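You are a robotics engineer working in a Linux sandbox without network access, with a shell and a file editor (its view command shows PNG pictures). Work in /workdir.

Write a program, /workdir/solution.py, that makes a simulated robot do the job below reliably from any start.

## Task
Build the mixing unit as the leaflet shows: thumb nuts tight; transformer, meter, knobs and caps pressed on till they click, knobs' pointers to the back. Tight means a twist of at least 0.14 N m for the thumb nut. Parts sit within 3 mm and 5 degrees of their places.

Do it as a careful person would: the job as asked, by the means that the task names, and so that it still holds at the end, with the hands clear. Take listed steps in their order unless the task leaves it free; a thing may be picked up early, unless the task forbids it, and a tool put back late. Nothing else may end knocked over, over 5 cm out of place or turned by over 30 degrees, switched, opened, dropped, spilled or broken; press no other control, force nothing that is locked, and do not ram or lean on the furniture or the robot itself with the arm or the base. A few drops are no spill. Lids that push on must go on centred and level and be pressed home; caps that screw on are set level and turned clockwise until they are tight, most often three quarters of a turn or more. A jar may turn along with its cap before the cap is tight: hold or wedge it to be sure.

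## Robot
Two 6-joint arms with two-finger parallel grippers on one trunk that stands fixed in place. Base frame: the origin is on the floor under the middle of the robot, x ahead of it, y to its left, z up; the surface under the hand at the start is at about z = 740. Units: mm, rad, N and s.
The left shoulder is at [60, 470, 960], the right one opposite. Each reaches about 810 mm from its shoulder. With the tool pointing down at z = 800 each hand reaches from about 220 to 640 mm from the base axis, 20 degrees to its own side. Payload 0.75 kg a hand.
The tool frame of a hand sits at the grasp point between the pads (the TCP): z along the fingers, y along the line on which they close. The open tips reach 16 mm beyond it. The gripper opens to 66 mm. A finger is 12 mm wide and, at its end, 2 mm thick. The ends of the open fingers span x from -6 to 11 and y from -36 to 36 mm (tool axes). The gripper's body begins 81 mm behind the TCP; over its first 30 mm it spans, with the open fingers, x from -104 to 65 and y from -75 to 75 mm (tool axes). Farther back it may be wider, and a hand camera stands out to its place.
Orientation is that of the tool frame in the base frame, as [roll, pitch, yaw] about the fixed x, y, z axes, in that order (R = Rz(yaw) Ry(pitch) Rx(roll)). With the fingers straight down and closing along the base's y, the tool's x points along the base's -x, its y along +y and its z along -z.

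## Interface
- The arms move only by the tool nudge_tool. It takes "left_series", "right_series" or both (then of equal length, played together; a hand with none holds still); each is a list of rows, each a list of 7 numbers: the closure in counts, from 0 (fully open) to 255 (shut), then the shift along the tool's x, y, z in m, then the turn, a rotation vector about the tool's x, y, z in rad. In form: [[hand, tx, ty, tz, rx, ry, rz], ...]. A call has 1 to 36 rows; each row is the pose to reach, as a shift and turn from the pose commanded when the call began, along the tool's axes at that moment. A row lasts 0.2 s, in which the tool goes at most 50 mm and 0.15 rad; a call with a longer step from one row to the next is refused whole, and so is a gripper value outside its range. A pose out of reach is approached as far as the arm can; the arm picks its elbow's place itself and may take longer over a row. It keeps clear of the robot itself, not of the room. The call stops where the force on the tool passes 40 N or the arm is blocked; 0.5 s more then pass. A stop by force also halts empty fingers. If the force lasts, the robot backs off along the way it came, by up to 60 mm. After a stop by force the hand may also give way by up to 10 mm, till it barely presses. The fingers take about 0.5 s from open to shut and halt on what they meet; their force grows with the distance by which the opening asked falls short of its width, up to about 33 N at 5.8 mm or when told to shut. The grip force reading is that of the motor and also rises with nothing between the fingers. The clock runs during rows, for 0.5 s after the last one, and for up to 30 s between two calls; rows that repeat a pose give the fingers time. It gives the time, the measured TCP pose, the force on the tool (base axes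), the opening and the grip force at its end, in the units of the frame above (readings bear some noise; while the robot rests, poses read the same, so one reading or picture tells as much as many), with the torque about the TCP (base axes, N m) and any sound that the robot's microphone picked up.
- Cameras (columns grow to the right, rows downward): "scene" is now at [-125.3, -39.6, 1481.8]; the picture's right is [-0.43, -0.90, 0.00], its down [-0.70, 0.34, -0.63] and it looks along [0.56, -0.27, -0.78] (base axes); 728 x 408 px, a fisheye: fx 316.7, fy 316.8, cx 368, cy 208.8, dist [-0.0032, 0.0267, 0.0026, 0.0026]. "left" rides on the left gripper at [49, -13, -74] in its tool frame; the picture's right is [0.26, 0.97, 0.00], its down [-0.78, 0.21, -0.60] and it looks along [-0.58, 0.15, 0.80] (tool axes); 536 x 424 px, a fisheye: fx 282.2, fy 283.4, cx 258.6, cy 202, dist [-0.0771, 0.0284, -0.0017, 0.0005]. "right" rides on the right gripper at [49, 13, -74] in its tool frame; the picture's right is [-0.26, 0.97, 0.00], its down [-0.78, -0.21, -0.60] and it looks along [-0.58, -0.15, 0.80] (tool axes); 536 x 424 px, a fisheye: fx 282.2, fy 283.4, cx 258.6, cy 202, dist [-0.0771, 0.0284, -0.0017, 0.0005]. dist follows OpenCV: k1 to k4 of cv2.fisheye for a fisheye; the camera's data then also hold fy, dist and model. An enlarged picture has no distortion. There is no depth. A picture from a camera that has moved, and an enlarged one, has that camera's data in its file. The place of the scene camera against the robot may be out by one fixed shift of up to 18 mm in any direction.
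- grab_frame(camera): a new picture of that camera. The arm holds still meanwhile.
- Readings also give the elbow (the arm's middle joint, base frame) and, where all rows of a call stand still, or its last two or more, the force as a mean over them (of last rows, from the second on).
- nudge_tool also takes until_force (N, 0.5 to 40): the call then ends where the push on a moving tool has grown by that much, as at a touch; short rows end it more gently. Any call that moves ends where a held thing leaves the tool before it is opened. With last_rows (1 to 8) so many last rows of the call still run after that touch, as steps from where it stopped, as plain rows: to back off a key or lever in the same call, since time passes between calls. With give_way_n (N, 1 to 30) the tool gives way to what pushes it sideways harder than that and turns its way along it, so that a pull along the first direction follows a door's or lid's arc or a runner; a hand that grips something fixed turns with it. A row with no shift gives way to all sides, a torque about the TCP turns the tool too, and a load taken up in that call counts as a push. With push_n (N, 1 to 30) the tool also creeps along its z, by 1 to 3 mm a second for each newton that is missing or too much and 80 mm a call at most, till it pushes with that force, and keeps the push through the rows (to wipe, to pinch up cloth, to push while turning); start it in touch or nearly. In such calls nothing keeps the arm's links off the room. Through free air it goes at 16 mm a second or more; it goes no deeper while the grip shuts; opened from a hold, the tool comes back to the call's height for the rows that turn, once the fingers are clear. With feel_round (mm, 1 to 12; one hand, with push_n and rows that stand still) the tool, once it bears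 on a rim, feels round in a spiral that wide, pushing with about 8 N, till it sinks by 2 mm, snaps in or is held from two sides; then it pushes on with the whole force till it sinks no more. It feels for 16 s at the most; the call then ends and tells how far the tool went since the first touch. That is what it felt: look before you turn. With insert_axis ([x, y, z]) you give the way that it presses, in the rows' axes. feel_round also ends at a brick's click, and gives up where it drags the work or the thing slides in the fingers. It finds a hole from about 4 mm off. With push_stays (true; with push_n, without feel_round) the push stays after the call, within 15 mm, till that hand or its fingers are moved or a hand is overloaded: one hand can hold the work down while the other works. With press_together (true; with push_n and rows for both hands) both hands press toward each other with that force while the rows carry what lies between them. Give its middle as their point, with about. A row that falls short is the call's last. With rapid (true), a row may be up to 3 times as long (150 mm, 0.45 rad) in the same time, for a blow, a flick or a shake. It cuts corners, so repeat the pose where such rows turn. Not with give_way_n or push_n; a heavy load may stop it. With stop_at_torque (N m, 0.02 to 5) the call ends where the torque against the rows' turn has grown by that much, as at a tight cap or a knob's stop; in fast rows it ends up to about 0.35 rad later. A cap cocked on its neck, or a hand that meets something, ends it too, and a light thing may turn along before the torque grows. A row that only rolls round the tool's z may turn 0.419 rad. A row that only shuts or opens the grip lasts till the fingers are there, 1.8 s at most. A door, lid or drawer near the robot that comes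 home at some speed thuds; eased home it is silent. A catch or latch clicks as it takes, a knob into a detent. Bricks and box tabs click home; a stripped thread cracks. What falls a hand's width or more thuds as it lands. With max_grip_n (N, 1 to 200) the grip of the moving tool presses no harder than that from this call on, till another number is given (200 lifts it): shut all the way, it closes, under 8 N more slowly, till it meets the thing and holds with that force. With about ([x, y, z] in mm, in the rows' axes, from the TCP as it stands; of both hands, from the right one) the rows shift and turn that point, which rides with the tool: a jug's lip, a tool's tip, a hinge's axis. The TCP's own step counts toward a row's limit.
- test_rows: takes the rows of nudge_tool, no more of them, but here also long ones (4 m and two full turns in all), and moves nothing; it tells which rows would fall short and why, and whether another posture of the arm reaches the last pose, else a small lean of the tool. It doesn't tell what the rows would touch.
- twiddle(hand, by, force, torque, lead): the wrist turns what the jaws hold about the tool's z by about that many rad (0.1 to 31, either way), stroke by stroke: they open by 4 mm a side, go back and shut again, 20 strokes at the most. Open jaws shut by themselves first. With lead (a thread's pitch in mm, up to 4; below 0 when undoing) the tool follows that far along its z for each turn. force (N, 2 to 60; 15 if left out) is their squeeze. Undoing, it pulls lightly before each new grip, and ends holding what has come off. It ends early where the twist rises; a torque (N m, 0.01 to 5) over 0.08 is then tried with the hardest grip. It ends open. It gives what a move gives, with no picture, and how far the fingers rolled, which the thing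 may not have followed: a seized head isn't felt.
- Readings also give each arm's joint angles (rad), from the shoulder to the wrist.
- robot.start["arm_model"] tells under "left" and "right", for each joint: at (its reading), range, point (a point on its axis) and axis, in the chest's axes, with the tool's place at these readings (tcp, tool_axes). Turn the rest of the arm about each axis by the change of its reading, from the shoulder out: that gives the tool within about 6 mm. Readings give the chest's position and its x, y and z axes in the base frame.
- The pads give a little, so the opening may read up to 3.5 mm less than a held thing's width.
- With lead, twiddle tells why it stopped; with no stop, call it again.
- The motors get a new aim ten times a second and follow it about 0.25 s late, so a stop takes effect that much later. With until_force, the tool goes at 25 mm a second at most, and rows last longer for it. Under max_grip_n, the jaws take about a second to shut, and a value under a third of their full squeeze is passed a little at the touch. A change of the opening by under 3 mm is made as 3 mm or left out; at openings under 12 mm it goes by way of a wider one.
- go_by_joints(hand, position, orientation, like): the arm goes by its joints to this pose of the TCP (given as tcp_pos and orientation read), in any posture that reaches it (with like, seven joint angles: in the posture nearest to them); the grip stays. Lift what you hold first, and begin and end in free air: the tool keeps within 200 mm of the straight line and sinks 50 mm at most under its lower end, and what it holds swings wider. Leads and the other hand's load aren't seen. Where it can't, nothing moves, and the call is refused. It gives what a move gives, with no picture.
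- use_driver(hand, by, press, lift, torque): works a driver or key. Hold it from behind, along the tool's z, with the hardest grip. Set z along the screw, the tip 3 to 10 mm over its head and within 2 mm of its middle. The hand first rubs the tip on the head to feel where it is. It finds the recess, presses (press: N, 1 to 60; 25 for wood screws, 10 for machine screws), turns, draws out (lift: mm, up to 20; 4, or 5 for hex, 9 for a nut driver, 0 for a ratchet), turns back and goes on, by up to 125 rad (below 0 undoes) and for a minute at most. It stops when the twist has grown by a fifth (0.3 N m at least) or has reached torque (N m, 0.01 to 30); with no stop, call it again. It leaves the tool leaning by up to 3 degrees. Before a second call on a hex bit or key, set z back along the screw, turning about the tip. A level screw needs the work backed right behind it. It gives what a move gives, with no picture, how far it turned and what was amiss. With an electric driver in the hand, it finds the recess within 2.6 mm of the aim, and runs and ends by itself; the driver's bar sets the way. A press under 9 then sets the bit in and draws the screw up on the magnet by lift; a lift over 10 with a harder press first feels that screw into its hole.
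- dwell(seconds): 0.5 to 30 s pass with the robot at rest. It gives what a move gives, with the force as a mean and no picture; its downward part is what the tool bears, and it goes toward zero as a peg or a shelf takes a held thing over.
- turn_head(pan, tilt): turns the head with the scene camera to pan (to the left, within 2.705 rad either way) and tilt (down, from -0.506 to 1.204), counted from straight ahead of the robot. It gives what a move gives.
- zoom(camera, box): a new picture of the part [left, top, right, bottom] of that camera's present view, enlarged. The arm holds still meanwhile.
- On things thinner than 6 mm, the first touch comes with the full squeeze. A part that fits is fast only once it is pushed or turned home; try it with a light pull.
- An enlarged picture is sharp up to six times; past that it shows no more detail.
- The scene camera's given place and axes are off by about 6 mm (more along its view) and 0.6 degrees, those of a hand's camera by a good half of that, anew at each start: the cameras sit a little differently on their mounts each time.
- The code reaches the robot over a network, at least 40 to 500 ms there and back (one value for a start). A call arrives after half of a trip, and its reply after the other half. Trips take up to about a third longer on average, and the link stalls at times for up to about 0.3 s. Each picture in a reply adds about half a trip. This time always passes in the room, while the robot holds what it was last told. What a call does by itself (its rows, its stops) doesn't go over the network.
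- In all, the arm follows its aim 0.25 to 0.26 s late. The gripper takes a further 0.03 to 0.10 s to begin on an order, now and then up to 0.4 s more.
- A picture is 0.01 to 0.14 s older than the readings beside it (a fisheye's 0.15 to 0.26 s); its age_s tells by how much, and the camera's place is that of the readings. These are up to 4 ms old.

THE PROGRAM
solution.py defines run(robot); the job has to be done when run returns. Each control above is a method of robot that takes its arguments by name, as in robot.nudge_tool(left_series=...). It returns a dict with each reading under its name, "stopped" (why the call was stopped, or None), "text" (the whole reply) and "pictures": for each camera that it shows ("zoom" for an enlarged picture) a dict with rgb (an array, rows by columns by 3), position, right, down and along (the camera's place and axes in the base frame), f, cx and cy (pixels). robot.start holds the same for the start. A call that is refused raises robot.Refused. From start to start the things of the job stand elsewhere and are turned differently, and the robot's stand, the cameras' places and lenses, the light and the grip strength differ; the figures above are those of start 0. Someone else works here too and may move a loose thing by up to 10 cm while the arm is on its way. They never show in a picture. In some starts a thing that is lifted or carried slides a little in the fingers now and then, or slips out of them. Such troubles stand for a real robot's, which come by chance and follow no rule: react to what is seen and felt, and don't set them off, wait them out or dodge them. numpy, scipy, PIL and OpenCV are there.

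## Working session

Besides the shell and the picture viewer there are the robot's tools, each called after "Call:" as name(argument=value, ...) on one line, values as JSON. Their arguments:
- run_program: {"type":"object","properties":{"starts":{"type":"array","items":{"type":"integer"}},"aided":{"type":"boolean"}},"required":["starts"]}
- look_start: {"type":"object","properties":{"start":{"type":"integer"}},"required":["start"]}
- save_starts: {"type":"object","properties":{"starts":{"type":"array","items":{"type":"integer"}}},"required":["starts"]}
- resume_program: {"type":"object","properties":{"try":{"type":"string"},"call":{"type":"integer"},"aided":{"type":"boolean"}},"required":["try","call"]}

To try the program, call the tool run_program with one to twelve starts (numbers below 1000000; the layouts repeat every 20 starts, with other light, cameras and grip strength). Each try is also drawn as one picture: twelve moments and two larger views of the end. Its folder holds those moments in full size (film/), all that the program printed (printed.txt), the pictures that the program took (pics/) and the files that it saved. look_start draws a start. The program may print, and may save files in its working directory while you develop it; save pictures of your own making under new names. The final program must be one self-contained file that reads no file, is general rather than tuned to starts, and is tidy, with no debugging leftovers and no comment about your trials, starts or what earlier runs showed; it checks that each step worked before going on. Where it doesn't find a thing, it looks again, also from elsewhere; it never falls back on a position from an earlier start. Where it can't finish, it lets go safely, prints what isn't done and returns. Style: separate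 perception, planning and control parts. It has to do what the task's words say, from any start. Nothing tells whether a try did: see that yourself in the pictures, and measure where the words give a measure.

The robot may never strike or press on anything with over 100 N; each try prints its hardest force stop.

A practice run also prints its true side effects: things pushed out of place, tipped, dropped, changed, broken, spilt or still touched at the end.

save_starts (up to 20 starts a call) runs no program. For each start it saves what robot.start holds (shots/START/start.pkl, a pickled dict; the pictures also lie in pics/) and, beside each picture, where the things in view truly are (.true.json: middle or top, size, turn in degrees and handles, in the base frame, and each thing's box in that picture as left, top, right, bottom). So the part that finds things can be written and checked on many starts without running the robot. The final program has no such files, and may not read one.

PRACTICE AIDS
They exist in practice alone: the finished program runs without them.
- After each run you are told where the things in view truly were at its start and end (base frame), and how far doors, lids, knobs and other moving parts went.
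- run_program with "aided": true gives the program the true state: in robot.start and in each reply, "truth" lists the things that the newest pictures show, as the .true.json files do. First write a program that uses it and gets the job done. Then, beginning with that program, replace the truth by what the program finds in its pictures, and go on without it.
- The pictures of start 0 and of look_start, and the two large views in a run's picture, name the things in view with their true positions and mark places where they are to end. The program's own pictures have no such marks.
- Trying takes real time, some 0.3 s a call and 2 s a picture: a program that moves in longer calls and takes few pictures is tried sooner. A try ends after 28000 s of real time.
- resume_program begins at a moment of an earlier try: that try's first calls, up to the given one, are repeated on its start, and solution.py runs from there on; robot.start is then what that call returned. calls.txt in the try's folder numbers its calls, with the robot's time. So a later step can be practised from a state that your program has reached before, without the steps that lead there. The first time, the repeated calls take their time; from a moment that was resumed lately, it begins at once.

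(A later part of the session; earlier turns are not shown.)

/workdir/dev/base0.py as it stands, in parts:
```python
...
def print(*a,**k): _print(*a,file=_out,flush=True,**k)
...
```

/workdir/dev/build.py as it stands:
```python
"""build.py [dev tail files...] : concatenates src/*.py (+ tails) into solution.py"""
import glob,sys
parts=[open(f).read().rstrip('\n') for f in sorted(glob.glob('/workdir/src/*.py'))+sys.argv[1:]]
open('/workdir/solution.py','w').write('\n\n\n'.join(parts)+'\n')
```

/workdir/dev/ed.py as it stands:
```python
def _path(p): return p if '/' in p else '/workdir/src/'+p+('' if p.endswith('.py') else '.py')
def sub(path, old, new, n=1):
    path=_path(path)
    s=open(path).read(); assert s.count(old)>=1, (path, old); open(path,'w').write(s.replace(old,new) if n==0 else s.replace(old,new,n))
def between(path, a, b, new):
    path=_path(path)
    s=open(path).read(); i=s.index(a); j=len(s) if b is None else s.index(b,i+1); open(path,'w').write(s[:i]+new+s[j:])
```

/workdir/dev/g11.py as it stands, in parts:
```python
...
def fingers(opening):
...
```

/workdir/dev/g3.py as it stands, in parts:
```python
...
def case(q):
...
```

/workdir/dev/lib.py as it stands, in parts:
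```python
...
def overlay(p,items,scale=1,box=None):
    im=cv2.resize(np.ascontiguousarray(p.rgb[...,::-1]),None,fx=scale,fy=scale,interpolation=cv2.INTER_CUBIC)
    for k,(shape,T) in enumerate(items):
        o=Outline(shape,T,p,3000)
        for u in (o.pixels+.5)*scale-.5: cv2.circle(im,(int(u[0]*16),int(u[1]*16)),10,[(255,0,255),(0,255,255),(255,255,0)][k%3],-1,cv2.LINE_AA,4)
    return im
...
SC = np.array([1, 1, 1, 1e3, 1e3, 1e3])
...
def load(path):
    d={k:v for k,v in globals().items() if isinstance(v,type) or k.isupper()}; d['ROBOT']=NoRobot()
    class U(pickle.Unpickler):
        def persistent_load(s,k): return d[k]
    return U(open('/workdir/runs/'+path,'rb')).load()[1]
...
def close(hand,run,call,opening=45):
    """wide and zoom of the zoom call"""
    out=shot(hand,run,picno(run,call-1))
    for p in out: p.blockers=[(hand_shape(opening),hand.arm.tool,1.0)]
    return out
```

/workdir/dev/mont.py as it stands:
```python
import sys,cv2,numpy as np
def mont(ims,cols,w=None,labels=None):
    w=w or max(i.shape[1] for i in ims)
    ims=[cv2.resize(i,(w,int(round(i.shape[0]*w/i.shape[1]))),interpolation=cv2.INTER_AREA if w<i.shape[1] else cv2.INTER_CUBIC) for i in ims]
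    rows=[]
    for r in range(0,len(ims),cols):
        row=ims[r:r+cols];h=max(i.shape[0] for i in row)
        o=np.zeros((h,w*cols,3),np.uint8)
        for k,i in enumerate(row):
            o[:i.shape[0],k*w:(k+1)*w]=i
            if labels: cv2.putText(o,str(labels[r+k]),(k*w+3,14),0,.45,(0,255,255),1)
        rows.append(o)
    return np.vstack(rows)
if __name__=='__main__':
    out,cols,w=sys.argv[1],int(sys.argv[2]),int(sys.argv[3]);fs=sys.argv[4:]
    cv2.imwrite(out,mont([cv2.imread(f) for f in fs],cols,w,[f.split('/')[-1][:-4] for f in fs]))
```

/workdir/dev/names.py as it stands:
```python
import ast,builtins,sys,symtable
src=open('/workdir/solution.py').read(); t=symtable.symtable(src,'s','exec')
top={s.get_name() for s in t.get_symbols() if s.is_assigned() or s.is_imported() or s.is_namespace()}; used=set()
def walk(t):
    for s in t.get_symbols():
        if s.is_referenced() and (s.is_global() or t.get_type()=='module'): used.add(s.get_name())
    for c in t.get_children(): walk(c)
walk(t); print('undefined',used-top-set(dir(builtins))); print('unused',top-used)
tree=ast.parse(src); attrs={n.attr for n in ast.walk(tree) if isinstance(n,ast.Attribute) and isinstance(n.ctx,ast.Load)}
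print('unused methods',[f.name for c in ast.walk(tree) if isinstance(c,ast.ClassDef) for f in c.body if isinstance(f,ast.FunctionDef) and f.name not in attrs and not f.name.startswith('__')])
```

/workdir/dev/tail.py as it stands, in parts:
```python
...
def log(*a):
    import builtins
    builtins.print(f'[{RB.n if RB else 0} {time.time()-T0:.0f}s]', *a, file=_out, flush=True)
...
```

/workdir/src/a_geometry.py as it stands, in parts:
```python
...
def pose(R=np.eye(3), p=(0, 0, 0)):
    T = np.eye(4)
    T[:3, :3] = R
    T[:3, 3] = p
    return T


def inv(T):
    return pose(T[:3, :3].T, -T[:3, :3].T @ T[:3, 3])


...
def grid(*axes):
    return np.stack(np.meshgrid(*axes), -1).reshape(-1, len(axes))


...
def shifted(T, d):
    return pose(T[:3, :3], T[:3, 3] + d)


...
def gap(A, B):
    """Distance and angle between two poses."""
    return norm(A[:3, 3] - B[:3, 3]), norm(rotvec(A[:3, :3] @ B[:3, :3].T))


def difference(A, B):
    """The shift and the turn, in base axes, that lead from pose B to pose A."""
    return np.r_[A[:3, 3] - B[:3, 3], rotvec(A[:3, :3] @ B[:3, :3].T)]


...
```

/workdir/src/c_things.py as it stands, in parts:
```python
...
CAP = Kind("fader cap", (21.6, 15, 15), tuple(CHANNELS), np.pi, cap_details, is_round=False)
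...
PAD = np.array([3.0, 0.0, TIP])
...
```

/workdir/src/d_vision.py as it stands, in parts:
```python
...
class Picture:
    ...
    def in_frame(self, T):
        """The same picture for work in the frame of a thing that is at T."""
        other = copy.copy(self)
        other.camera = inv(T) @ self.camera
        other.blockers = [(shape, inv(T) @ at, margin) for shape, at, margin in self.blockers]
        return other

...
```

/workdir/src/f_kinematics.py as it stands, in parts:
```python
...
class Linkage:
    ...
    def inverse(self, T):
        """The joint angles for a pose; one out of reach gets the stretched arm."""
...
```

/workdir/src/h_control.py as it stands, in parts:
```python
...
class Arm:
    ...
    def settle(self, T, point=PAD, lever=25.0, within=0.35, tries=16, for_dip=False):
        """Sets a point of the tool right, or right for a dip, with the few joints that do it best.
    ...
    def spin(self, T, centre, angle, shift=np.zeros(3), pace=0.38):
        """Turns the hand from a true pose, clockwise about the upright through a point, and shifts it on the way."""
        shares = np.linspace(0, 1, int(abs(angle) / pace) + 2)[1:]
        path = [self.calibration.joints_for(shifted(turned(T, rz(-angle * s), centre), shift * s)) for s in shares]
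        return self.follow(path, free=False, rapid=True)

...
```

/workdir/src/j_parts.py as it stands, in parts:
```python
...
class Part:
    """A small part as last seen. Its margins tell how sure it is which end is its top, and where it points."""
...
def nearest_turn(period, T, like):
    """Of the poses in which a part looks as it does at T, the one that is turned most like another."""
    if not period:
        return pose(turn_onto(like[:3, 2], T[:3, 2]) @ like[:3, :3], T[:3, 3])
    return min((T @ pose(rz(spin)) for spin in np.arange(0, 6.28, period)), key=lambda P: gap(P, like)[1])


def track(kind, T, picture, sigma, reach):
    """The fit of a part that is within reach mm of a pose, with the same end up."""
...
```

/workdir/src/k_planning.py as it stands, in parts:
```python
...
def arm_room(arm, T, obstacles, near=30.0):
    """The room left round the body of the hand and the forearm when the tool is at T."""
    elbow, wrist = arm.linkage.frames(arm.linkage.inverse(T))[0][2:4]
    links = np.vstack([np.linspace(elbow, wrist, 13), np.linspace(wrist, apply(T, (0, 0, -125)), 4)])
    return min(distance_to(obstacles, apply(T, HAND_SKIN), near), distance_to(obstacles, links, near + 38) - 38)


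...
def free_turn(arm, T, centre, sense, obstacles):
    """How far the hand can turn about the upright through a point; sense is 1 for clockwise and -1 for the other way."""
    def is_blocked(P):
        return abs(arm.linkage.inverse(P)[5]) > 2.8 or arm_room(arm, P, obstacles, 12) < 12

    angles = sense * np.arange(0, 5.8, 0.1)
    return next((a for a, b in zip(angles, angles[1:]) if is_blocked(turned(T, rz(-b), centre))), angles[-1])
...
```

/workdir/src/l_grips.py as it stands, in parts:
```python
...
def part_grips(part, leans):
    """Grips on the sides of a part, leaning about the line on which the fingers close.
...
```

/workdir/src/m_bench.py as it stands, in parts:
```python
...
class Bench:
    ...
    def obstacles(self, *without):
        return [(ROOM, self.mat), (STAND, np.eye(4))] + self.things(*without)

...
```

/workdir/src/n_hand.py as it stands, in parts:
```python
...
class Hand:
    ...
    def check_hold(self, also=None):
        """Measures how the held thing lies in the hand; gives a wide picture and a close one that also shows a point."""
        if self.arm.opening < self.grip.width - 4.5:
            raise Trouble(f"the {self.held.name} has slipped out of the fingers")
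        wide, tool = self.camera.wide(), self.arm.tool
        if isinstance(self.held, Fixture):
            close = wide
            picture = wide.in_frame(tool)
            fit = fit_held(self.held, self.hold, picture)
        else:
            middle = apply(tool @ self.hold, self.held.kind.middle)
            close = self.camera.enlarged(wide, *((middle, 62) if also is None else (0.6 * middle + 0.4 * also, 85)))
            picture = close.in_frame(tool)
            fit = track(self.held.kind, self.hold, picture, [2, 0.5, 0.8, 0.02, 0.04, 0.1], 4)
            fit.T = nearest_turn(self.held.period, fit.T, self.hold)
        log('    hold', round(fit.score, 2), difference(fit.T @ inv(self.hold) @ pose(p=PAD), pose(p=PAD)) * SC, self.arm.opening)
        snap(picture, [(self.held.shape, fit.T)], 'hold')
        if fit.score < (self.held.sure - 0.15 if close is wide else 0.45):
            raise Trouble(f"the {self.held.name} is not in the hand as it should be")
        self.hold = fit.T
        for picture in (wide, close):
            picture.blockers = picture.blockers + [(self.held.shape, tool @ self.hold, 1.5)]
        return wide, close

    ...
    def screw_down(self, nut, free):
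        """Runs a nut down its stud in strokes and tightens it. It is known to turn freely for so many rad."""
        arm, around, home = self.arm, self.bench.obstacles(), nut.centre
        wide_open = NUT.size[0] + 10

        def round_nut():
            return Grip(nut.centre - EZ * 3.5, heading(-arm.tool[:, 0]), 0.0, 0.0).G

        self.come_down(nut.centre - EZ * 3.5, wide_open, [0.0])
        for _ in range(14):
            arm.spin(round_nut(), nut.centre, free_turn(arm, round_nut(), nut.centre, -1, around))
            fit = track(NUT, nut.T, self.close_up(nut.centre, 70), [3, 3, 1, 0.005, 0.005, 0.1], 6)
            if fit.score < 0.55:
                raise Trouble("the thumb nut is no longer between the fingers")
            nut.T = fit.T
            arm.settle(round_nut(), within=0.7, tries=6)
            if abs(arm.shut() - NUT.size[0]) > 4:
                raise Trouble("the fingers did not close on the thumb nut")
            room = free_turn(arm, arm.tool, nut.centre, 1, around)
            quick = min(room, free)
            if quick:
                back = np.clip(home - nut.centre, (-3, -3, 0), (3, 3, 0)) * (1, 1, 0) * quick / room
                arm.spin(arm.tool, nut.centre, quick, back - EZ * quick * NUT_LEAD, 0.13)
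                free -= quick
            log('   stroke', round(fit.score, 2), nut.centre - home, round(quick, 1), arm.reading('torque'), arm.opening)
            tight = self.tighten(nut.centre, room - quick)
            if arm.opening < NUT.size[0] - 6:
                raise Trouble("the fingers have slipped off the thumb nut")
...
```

View /tmp/r73.png

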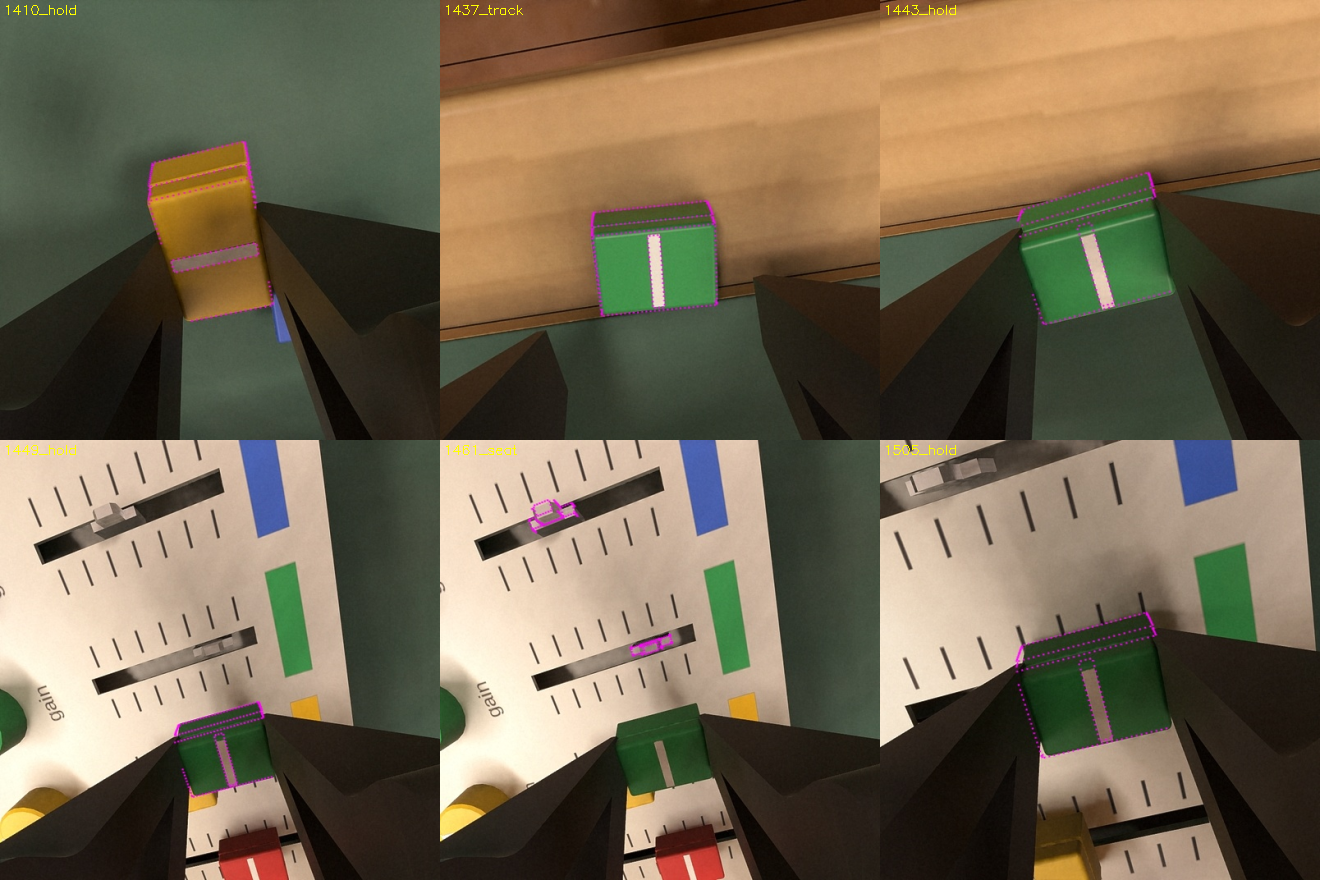

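```bash
cd /workdir && sed -n 1,263p src/j_parts.py | grep -n "def track" -A32; cat dev/r14.py | head -30
```

```text
245:def track(kind, T, picture, sigma, reach):
246-    """The fit of a part that is within reach mm of a pose, with the same end up."""
247-    middle = apply(T, kind.middle)
248-    view = Cutout(picture, middle, 2 * reach + 1.6 * kind.size.max(), 4.5)
249-    rolls = (0.0,) if kind.is_round else (0.0, 0.2, -0.2)
250-    found = locate(kind.plain, T, [view], sigma, reach * view.scale, rolls, middle).T
251-    if kind.period == 2 * np.pi:
252-        turns = found @ kind.turns[0]
253-        merits = mark_evidence(kind.shape, turns, view)
254-        found = turns[merits.argmax()] if merits.max() > max(merits[0] + 3, 8) else found
255-    prior = pose(found[:3, :3], middle - found[:3, :3] @ kind.middle)
256-    return fit_edges(kind.shape, found, [view], sigma, (6, 4, 3), middle, prior)
257-
258-
259-def fit_seat(shape, T, picture, point):
260-    """The fit of the edges round a seat, which has a little play in the unit at T."""
261-    fits = [fit_edges(shape, shifted(T, start), [picture], [0.7, 0.7, 0.15, 1e-4, 1e-4, 1e-4], (5, 4, 3), point, T)
262-            for start in grid([-0.9, 0, 0.9], [-0.9, 0, 0.9], [0])]
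263-    return max(fits, key=lambda fit: fit.score - 0.03 * gap(fit.T, T)[0] ** 2)
import re,glob,collections
rows=collections.defaultdict(list)
for f in sorted(glob.glob('/workdir/runs/03[67]_start*/out.txt')):
    L=open(f).read().split('\n'); step=''
    for i,l in enumerate(L):
        m=re.search(r'STEP \d+ the (.*?)( at|$)',l)
        if m: step=m.group(1).split()[-1]
        if re.search(r'\]    sunk \[',l) and step in('cap','knob','meter','transformer'):
            v=[float(x) for x in re.search(r'sunk \[(.*?)\]',l).group(1).split()]
            d=re.search(r'(sunk|circled) (\S+) \[(.*?)\]',L[i-1]) or re.search(r'(sunk|circled) (\S+) \[(.*?)\]',L[i-2])
            nxt=' '.join(L[i-1:i+14]); nxt=nxt.split('mounted')[0]
            pr=re.findall(r'press (\d+) .*?\] (\d)(?: |$)',nxt)
            ok=bool(re.search('click|snap',nxt))
            dv=[float(x) for x in d.group(3).split()]
            rows[step].append((ok,float(d.group(2)),round((dv[0]**2+dv[1]**2)**.5,1),round((v[0]**2+v[1]**2)**.5,1),v[2],pr[-1][0] if pr else '-'))
for k,r in rows.items():
    g=[x for x in r if x[0]]
    import numpy as np
    if not g: continue
    a=np.array([x[1:5] for x in g]); print(k,len(g),'dip depth, dip off, sunk off, sunk h: min',a.min(0),'med',np.median(a,0),'max',a.max(0),collections.Counter(x[5] for x in g))
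    print('   no click:',[x[1:] for x in r if not x[0]])
    if k=='cap': print('   ',sorted((x[4],x[3],x[5]) for x in g)[-8:])
```

```bash
cd /workdir && grep -h "  hold " runs/042_start*/out.txt | awk '{print $4, $NF}' | python3 -c "
import sys,collections
d=collections.defaultdict(list)
for l in sys.stdin:
    s,o=map(float,l.split()); d[round(o)].append(s)
import numpy as np
for k in sorted(d): print(k,len(d[k]),np.percentile(d[k],[0,5,20,50]).round(2))
"
cat > dev/r18.py <<'E'
exec(open('/workdir/dev/lib.py').read())
job=load('042_start209/s16.ck'); h=job.hand; run='042_start209'
part=Part(CAP,'green',np.eye(4))
g=[g for g in part_grips(part,[0.0]) if g.width>20][0]
for call in (1443,1449,1505):
    wide,cl=close(h,run,call,21); pic=cl.in_frame(h.arm.tool)
    hold=inv(g.G); out=[]
    for d in grid([-3,0,3],[0],[-4,-2,0,2,4]):
        t=time.time(); f=track(CAP,shifted(hold,d),pic,[2,.5,.8,.02,.04,.1],4); out.append((round(f.score,2),d,difference(nearest_turn(np.pi,f.T,hold)@inv(hold)@pose(p=PAD),pose(p=PAD))*SC,f.T))
    print(call,time.time()-t)
    for o in sorted(out,key=lambda o:-o[0])[:5]+out[7:8]: print('  ',*o[:3])
    cv2.imwrite(f'/tmp/h{call}.png',overlay(pic,[(CAP.shape,max(out,key=lambda o:o[0])[3])]))
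E
python3 dev/r18.py
```

```text
8 31 [0.86 0.88 0.9  0.92]
9 24 [0.86 0.88 0.91 0.92]
11 1 [0.76 0.76 0.76 0.76]
12 1 [0.79 0.79 0.79 0.79]
14 75 [0.61 0.85 0.88 0.9 ]
15 42 [0.66 0.7  0.72 0.75]
16 13 [0.63 0.64 0.71 0.73]
18 55 [0.85 0.87 0.9  0.92]
19 66 [0.86 0.88 0.9  0.92]
20 110 [0.58 0.79 0.92 0.95]
21 55 [0.3  0.72 0.9  0.94]
26 22 [0.84 0.85 0.86 0.88]
27 9 [0.88 0.88 0.89 0.89]
31 15 [0.66 0.79 0.86 0.88]
32 11 [0.8  0.8  0.89 0.91]
33 5 [0.86 0.86 0.88 0.91]
1443 0.07961249351501465
   0.94 [0 0 2] [  -1.95    0.13    4.04   -7.69   17.13 -179.24]
   0.94 [0 0 4] [  -2.09    0.11    4.35   -8.12   18.03 -179.8 ]
   0.93 [-3  0  0] [  -1.84    0.11    3.75   -2.4    15.03 -176.97]
   0.86 [-3  0 -2] [  -1.42    0.2     2.58   -0.65    7.12 -179.73]
   0.71 [-3  0  4] [  -0.95    0.25    1.78    9.93 -125.12 -198.97]
   0.68 [0 0 0] [  -0.15    0.08   -0.12   41.25 -127.93 -176.84]
1449 0.08488678932189941
   0.88 [-3  0  4] [  -2.19    0.      4.43   -3.42    2.97 -177.57]
   0.88 [0 0 4] [  -2.17    0.01    4.38   -3.78    1.96 -177.53]
   0.84 [3 0 0] [  -1.66    0.09    3.      1.25   -7.48 -180.32]
   0.83 [-3  0  2] [  -2.16    0.03    4.07   -6.29   59.2  -176.46]
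   0.75 [3 0 4] [  -0.94    0.16    1.59   14.11 -115.95 -190.55]
   0.7 [0 0 0] [  -0.34    0.04    0.18   37.37 -126.79 -176.96]
1505 0.07857751846313477
   0.91 [0 0 4] [  -2.19    0.02    3.86   -1.74  -17.23 -164.16]
   0.91 [3 0 4] [  -2.17    0.02    3.83   -1.18  -16.65 -164.34]
   0.9 [-3  0  2] [  -2.09    0.03    3.63   -0.37  -17.66 -164.49]
   0.9 [-3  0  4] [  -2.21    0.02    3.89   -1.71  -16.5  -164.27]
   0.9 [0 0 2] [  -2.06    0.03    3.56   -0.29  -19.06 -164.02]
   0.67 [0 0 0] [  -0.38    0.06   -0.21   37.44 -135.77 -164.18]
```

```bash
cd /workdir && python3 - <<'E'
exec(open('/workdir/dev/ed.py').read())
sub('j_parts','def fit_seat(','''def fit_gripped(kind, hold, picture):
    """The fit of a small part in the tool's frame, where it may have slid between the fingers."""
    def fit_from(T):
        return track(kind, T, picture, [2, 0.5, 0.8, 0.02, 0.04, 0.1], 4)

    fit = fit_from(hold)
    if fit.score < 0.85:
        others = (fit_from(shifted(hold, slip)) for slip in grid([-3, 0, 3], [0], [-4, -2, 2, 4, 6.5, 9]))
        other = fit_from(max(others, key=lambda fit: fit.score - 0.01 * gap(fit.T, hold)[0]).T)
        log('    regrip', round(fit.score, 2), round(other.score, 2), (other.T - fit.T)[:3, 3])
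        fit = other if other.score > max(fit.score + 0.06, 0.7) else fit
    fit.T = nearest_turn(kind.period, fit.T, hold)
    return fit


def fit_seat(''')
sub('n_hand','''            fit = track(self.held.kind, self.hold, picture, [2, 0.5, 0.8, 0.02, 0.04, 0.1], 4)
            fit.T = nearest_turn(self.held.period, fit.T, self.hold)
''','''            fit = fit_gripped(self.held.kind, self.hold, picture)
''')
sub('n_hand','''        arm, around, home = self.arm, self.bench.obstacles(), nut.centre
''','''        arm, case, home = self.arm, self.bench.case, nut.centre
''')
sub('n_hand','''            arm.spin(round_nut(), nut.centre, free_turn(arm, round_nut(), nut.centre, -1, around))
''','''            arm.spin(round_nut(), nut.centre, free_turn(arm, round_nut(), nut.centre, -1, self.bench.obstacles()))
''')
sub('n_hand','''            nut.T = fit.T
            arm.settle(round''','''            case.T, nut.T = shifted(case.T, (fit.T - nut.T)[:3, 3] * (1, 1, 0)), fit.T
            arm.settle(round''')
sub('n_hand','''            room = free_turn(arm, arm.tool, nut.centre, 1, around)
''','''            room = free_turn(arm, arm.tool, nut.centre, 1, self.bench.obstacles())
''')
E
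grep -n "def period" -B1 -A5 src/j_parts.py; grep -n "def arm_room" -A22 src/k_planning.py; sed -n 1,28p src/k_planning.py
```

```text
27-    @property
28:    def period(self):
29-        """The turn about its axis that makes no odds, 0 for any. Where a part on its side points makes none."""
30-        if self.tilt > STEEP:
31-            return 0 if self.kind.is_round else np.pi
32-        return self.kind.period
33-
43:def arm_room(arm, T, obstacles, near=30.0):
44-    """The room left round the body of the hand and the forearm when the tool is at T."""
45-    elbow, wrist = arm.linkage.frames(arm.linkage.inverse(T))[0][2:4]
46-    links = np.vstack([np.linspace(elbow, wrist, 13), np.linspace(wrist, apply(T, (0, 0, -125)), 4)])
47-    return min(distance_to(obstacles, apply(T, HAND_SKIN), near), distance_to(obstacles, links, near + 38) - 38)
48-
49-
50-def arm_blockers(arm):
51-    """Rough shapes for what an arm hides from the head."""
52-    joints, _, T = arm.linkage.frames(arm.joints)
53-    chain = [joints[0] - EZ * 150, joints[0], joints[2], joints[3], apply(T, (0, 0, -90))]
54-    blockers = [(hand_shape(arm.opening), arm.tool, -4.0)]
55-    for a, b in zip(chain, chain[1:]):
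56-        link = Shape(1e3)
57-        link.cylinder(0, 0, -40, norm(b - a) + 40, 105)
58-        blockers.append((link, pose(turn_onto(EZ, b - a), a), 0.0))
59-    return blockers
60-
61-
62-def finger_room(T, opening, obstacles, near=30.0):
63-    return distance_to(obstacles, apply(T, finger_points(opening)), near)
64-
65-
# =====================================================================================
# Planning: what an arm can reach without touching anything, and the way there
# =====================================================================================

WRIST_REACH = 596.0
CRUISE_HEIGHT, CRUISE_ROOM = 890.0, 24.0
JOINT_MARGIN = np.array([0.1, 0.04, 0.1, 0.1, 0.1, 0.15])


def finger_skin():
    """Rows of x, z and outward distance that cover a finger."""
    rows = []
    for z in (TIP, 14, 10, 5, 0, -7, -15, -25, -35, -46, -58, -70):
        front = np.interp(z, (-81, -46, -30, TIP), (22, 28, 18.3, 9.1))
        back = np.interp(z, (-50, TIP), (-25, -1))
        thick = np.interp(z, (-30, TIP), (18.4, 1.6))
        rows += [(x, z, outward) for x in np.linspace(back, front, 3 if z > -10 else 5) for outward in (0, thick)]
    return np.array(rows)


FINGER_SKIN = finger_skin()
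RAIL = grid([-26, 0, 26], np.linspace(-76, 76, 11), [-73, -103])
BRACKET = grid(np.linspace(-121, -40, 6), [-26, 0, 26], [-93, -116, -140])
CAMERA = grid([45, 65], [-27, 0, 27], [-68, -97])
HAND_SKIN = np.vstack([RAIL, BRACKET, CAMERA])


def finger_points(opening):
```

```bash
cd /workdir && python3 - <<'E'
exec(open('/workdir/dev/ed.py').read())
sub('k_planning','''        return abs(arm.linkage.inverse(P)[5]) > 2.8 or arm_room(arm, P, obstacles, 12) < 12

''','''        return abs(arm.linkage.inverse(P)[5]) > max(2.8, roll) or arm_room(arm, P, obstacles, 12) < min(12, room - 0.5)

    roll, room = abs(arm.linkage.inverse(T)[5]), arm_room(arm, T, obstacles, 13)
''')
E
python3 dev/build.py dev/tail.py dev/e19.py && python3 dev/names.py; cat dev/e19.py | head -40
```

```text
undefined set()
unused {'resumed', 'dump', 'plain', 'truth', 'traceback', 'io', 'sys', 'run', 'GAIN_X'}
unused methods ['persistent_id', 'persistent_load']
# drop tests, chosen by the start number
START = int(os.getcwd().split('start')[-1])
_rng = np.random.default_rng(START)
_dropped = set()
def _drop_parts(kinds):
    real = Hand.enter_part
    def enter_part(self, seat, place):
        if seat.kind in kinds and seat not in _dropped:
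            _dropped.add(seat)
            case = self.bench.case
            T = case.T @ place @ inv(self.hold)
            spot = apply(case.T, (_rng.uniform(-70, 50), _rng.uniform(-95, 95), 0))
            T = shifted(T, np.r_[(spot - apply(T, PAD))[:2], MAT_TOP + _rng.uniform(85, 110) - apply(T, PAD)[2]])
            self.travel(T)
            log('DROP', seat.name, (inv(case.T) @ T)[:3, 3])
            self.arm.open_to(40); self.arm.shut()
            self.check_hold()
        real(self, seat, place)
    Hand.enter_part = enter_part
def _drop_fixtures():
    real = Hand.enter_fixture
    def enter_fixture(self, place, entry, clearance, aside):
        if self.held.name not in _dropped:
            _dropped.add(self.held.name)
            T = shifted(self.bench.case.T @ place, (_rng.uniform(-20, 20), _rng.uniform(-70, 70), 0))
            self.carry_to(T)
            log('DROP', self.held.name)
            self.arm.open_to(40); self.glide(shifted(self.arm.tool, EZ * 30)); self.arm.shut()
            self.check_hold()
        real(self, place, entry, clearance, aside)
    Hand.enter_fixture = enter_fixture
def carry_on(job, first):
    steps = job.steps()
    for k in range(first, len(steps)):
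        if MODE == 'A' and k in (7, 8, 9):
            continue
        log('STEP', k, steps[k][0])
        if not job.attempt(steps[k][1]):
            log('FAILED', k)
            checkpoint(f'f{k}', job)
```

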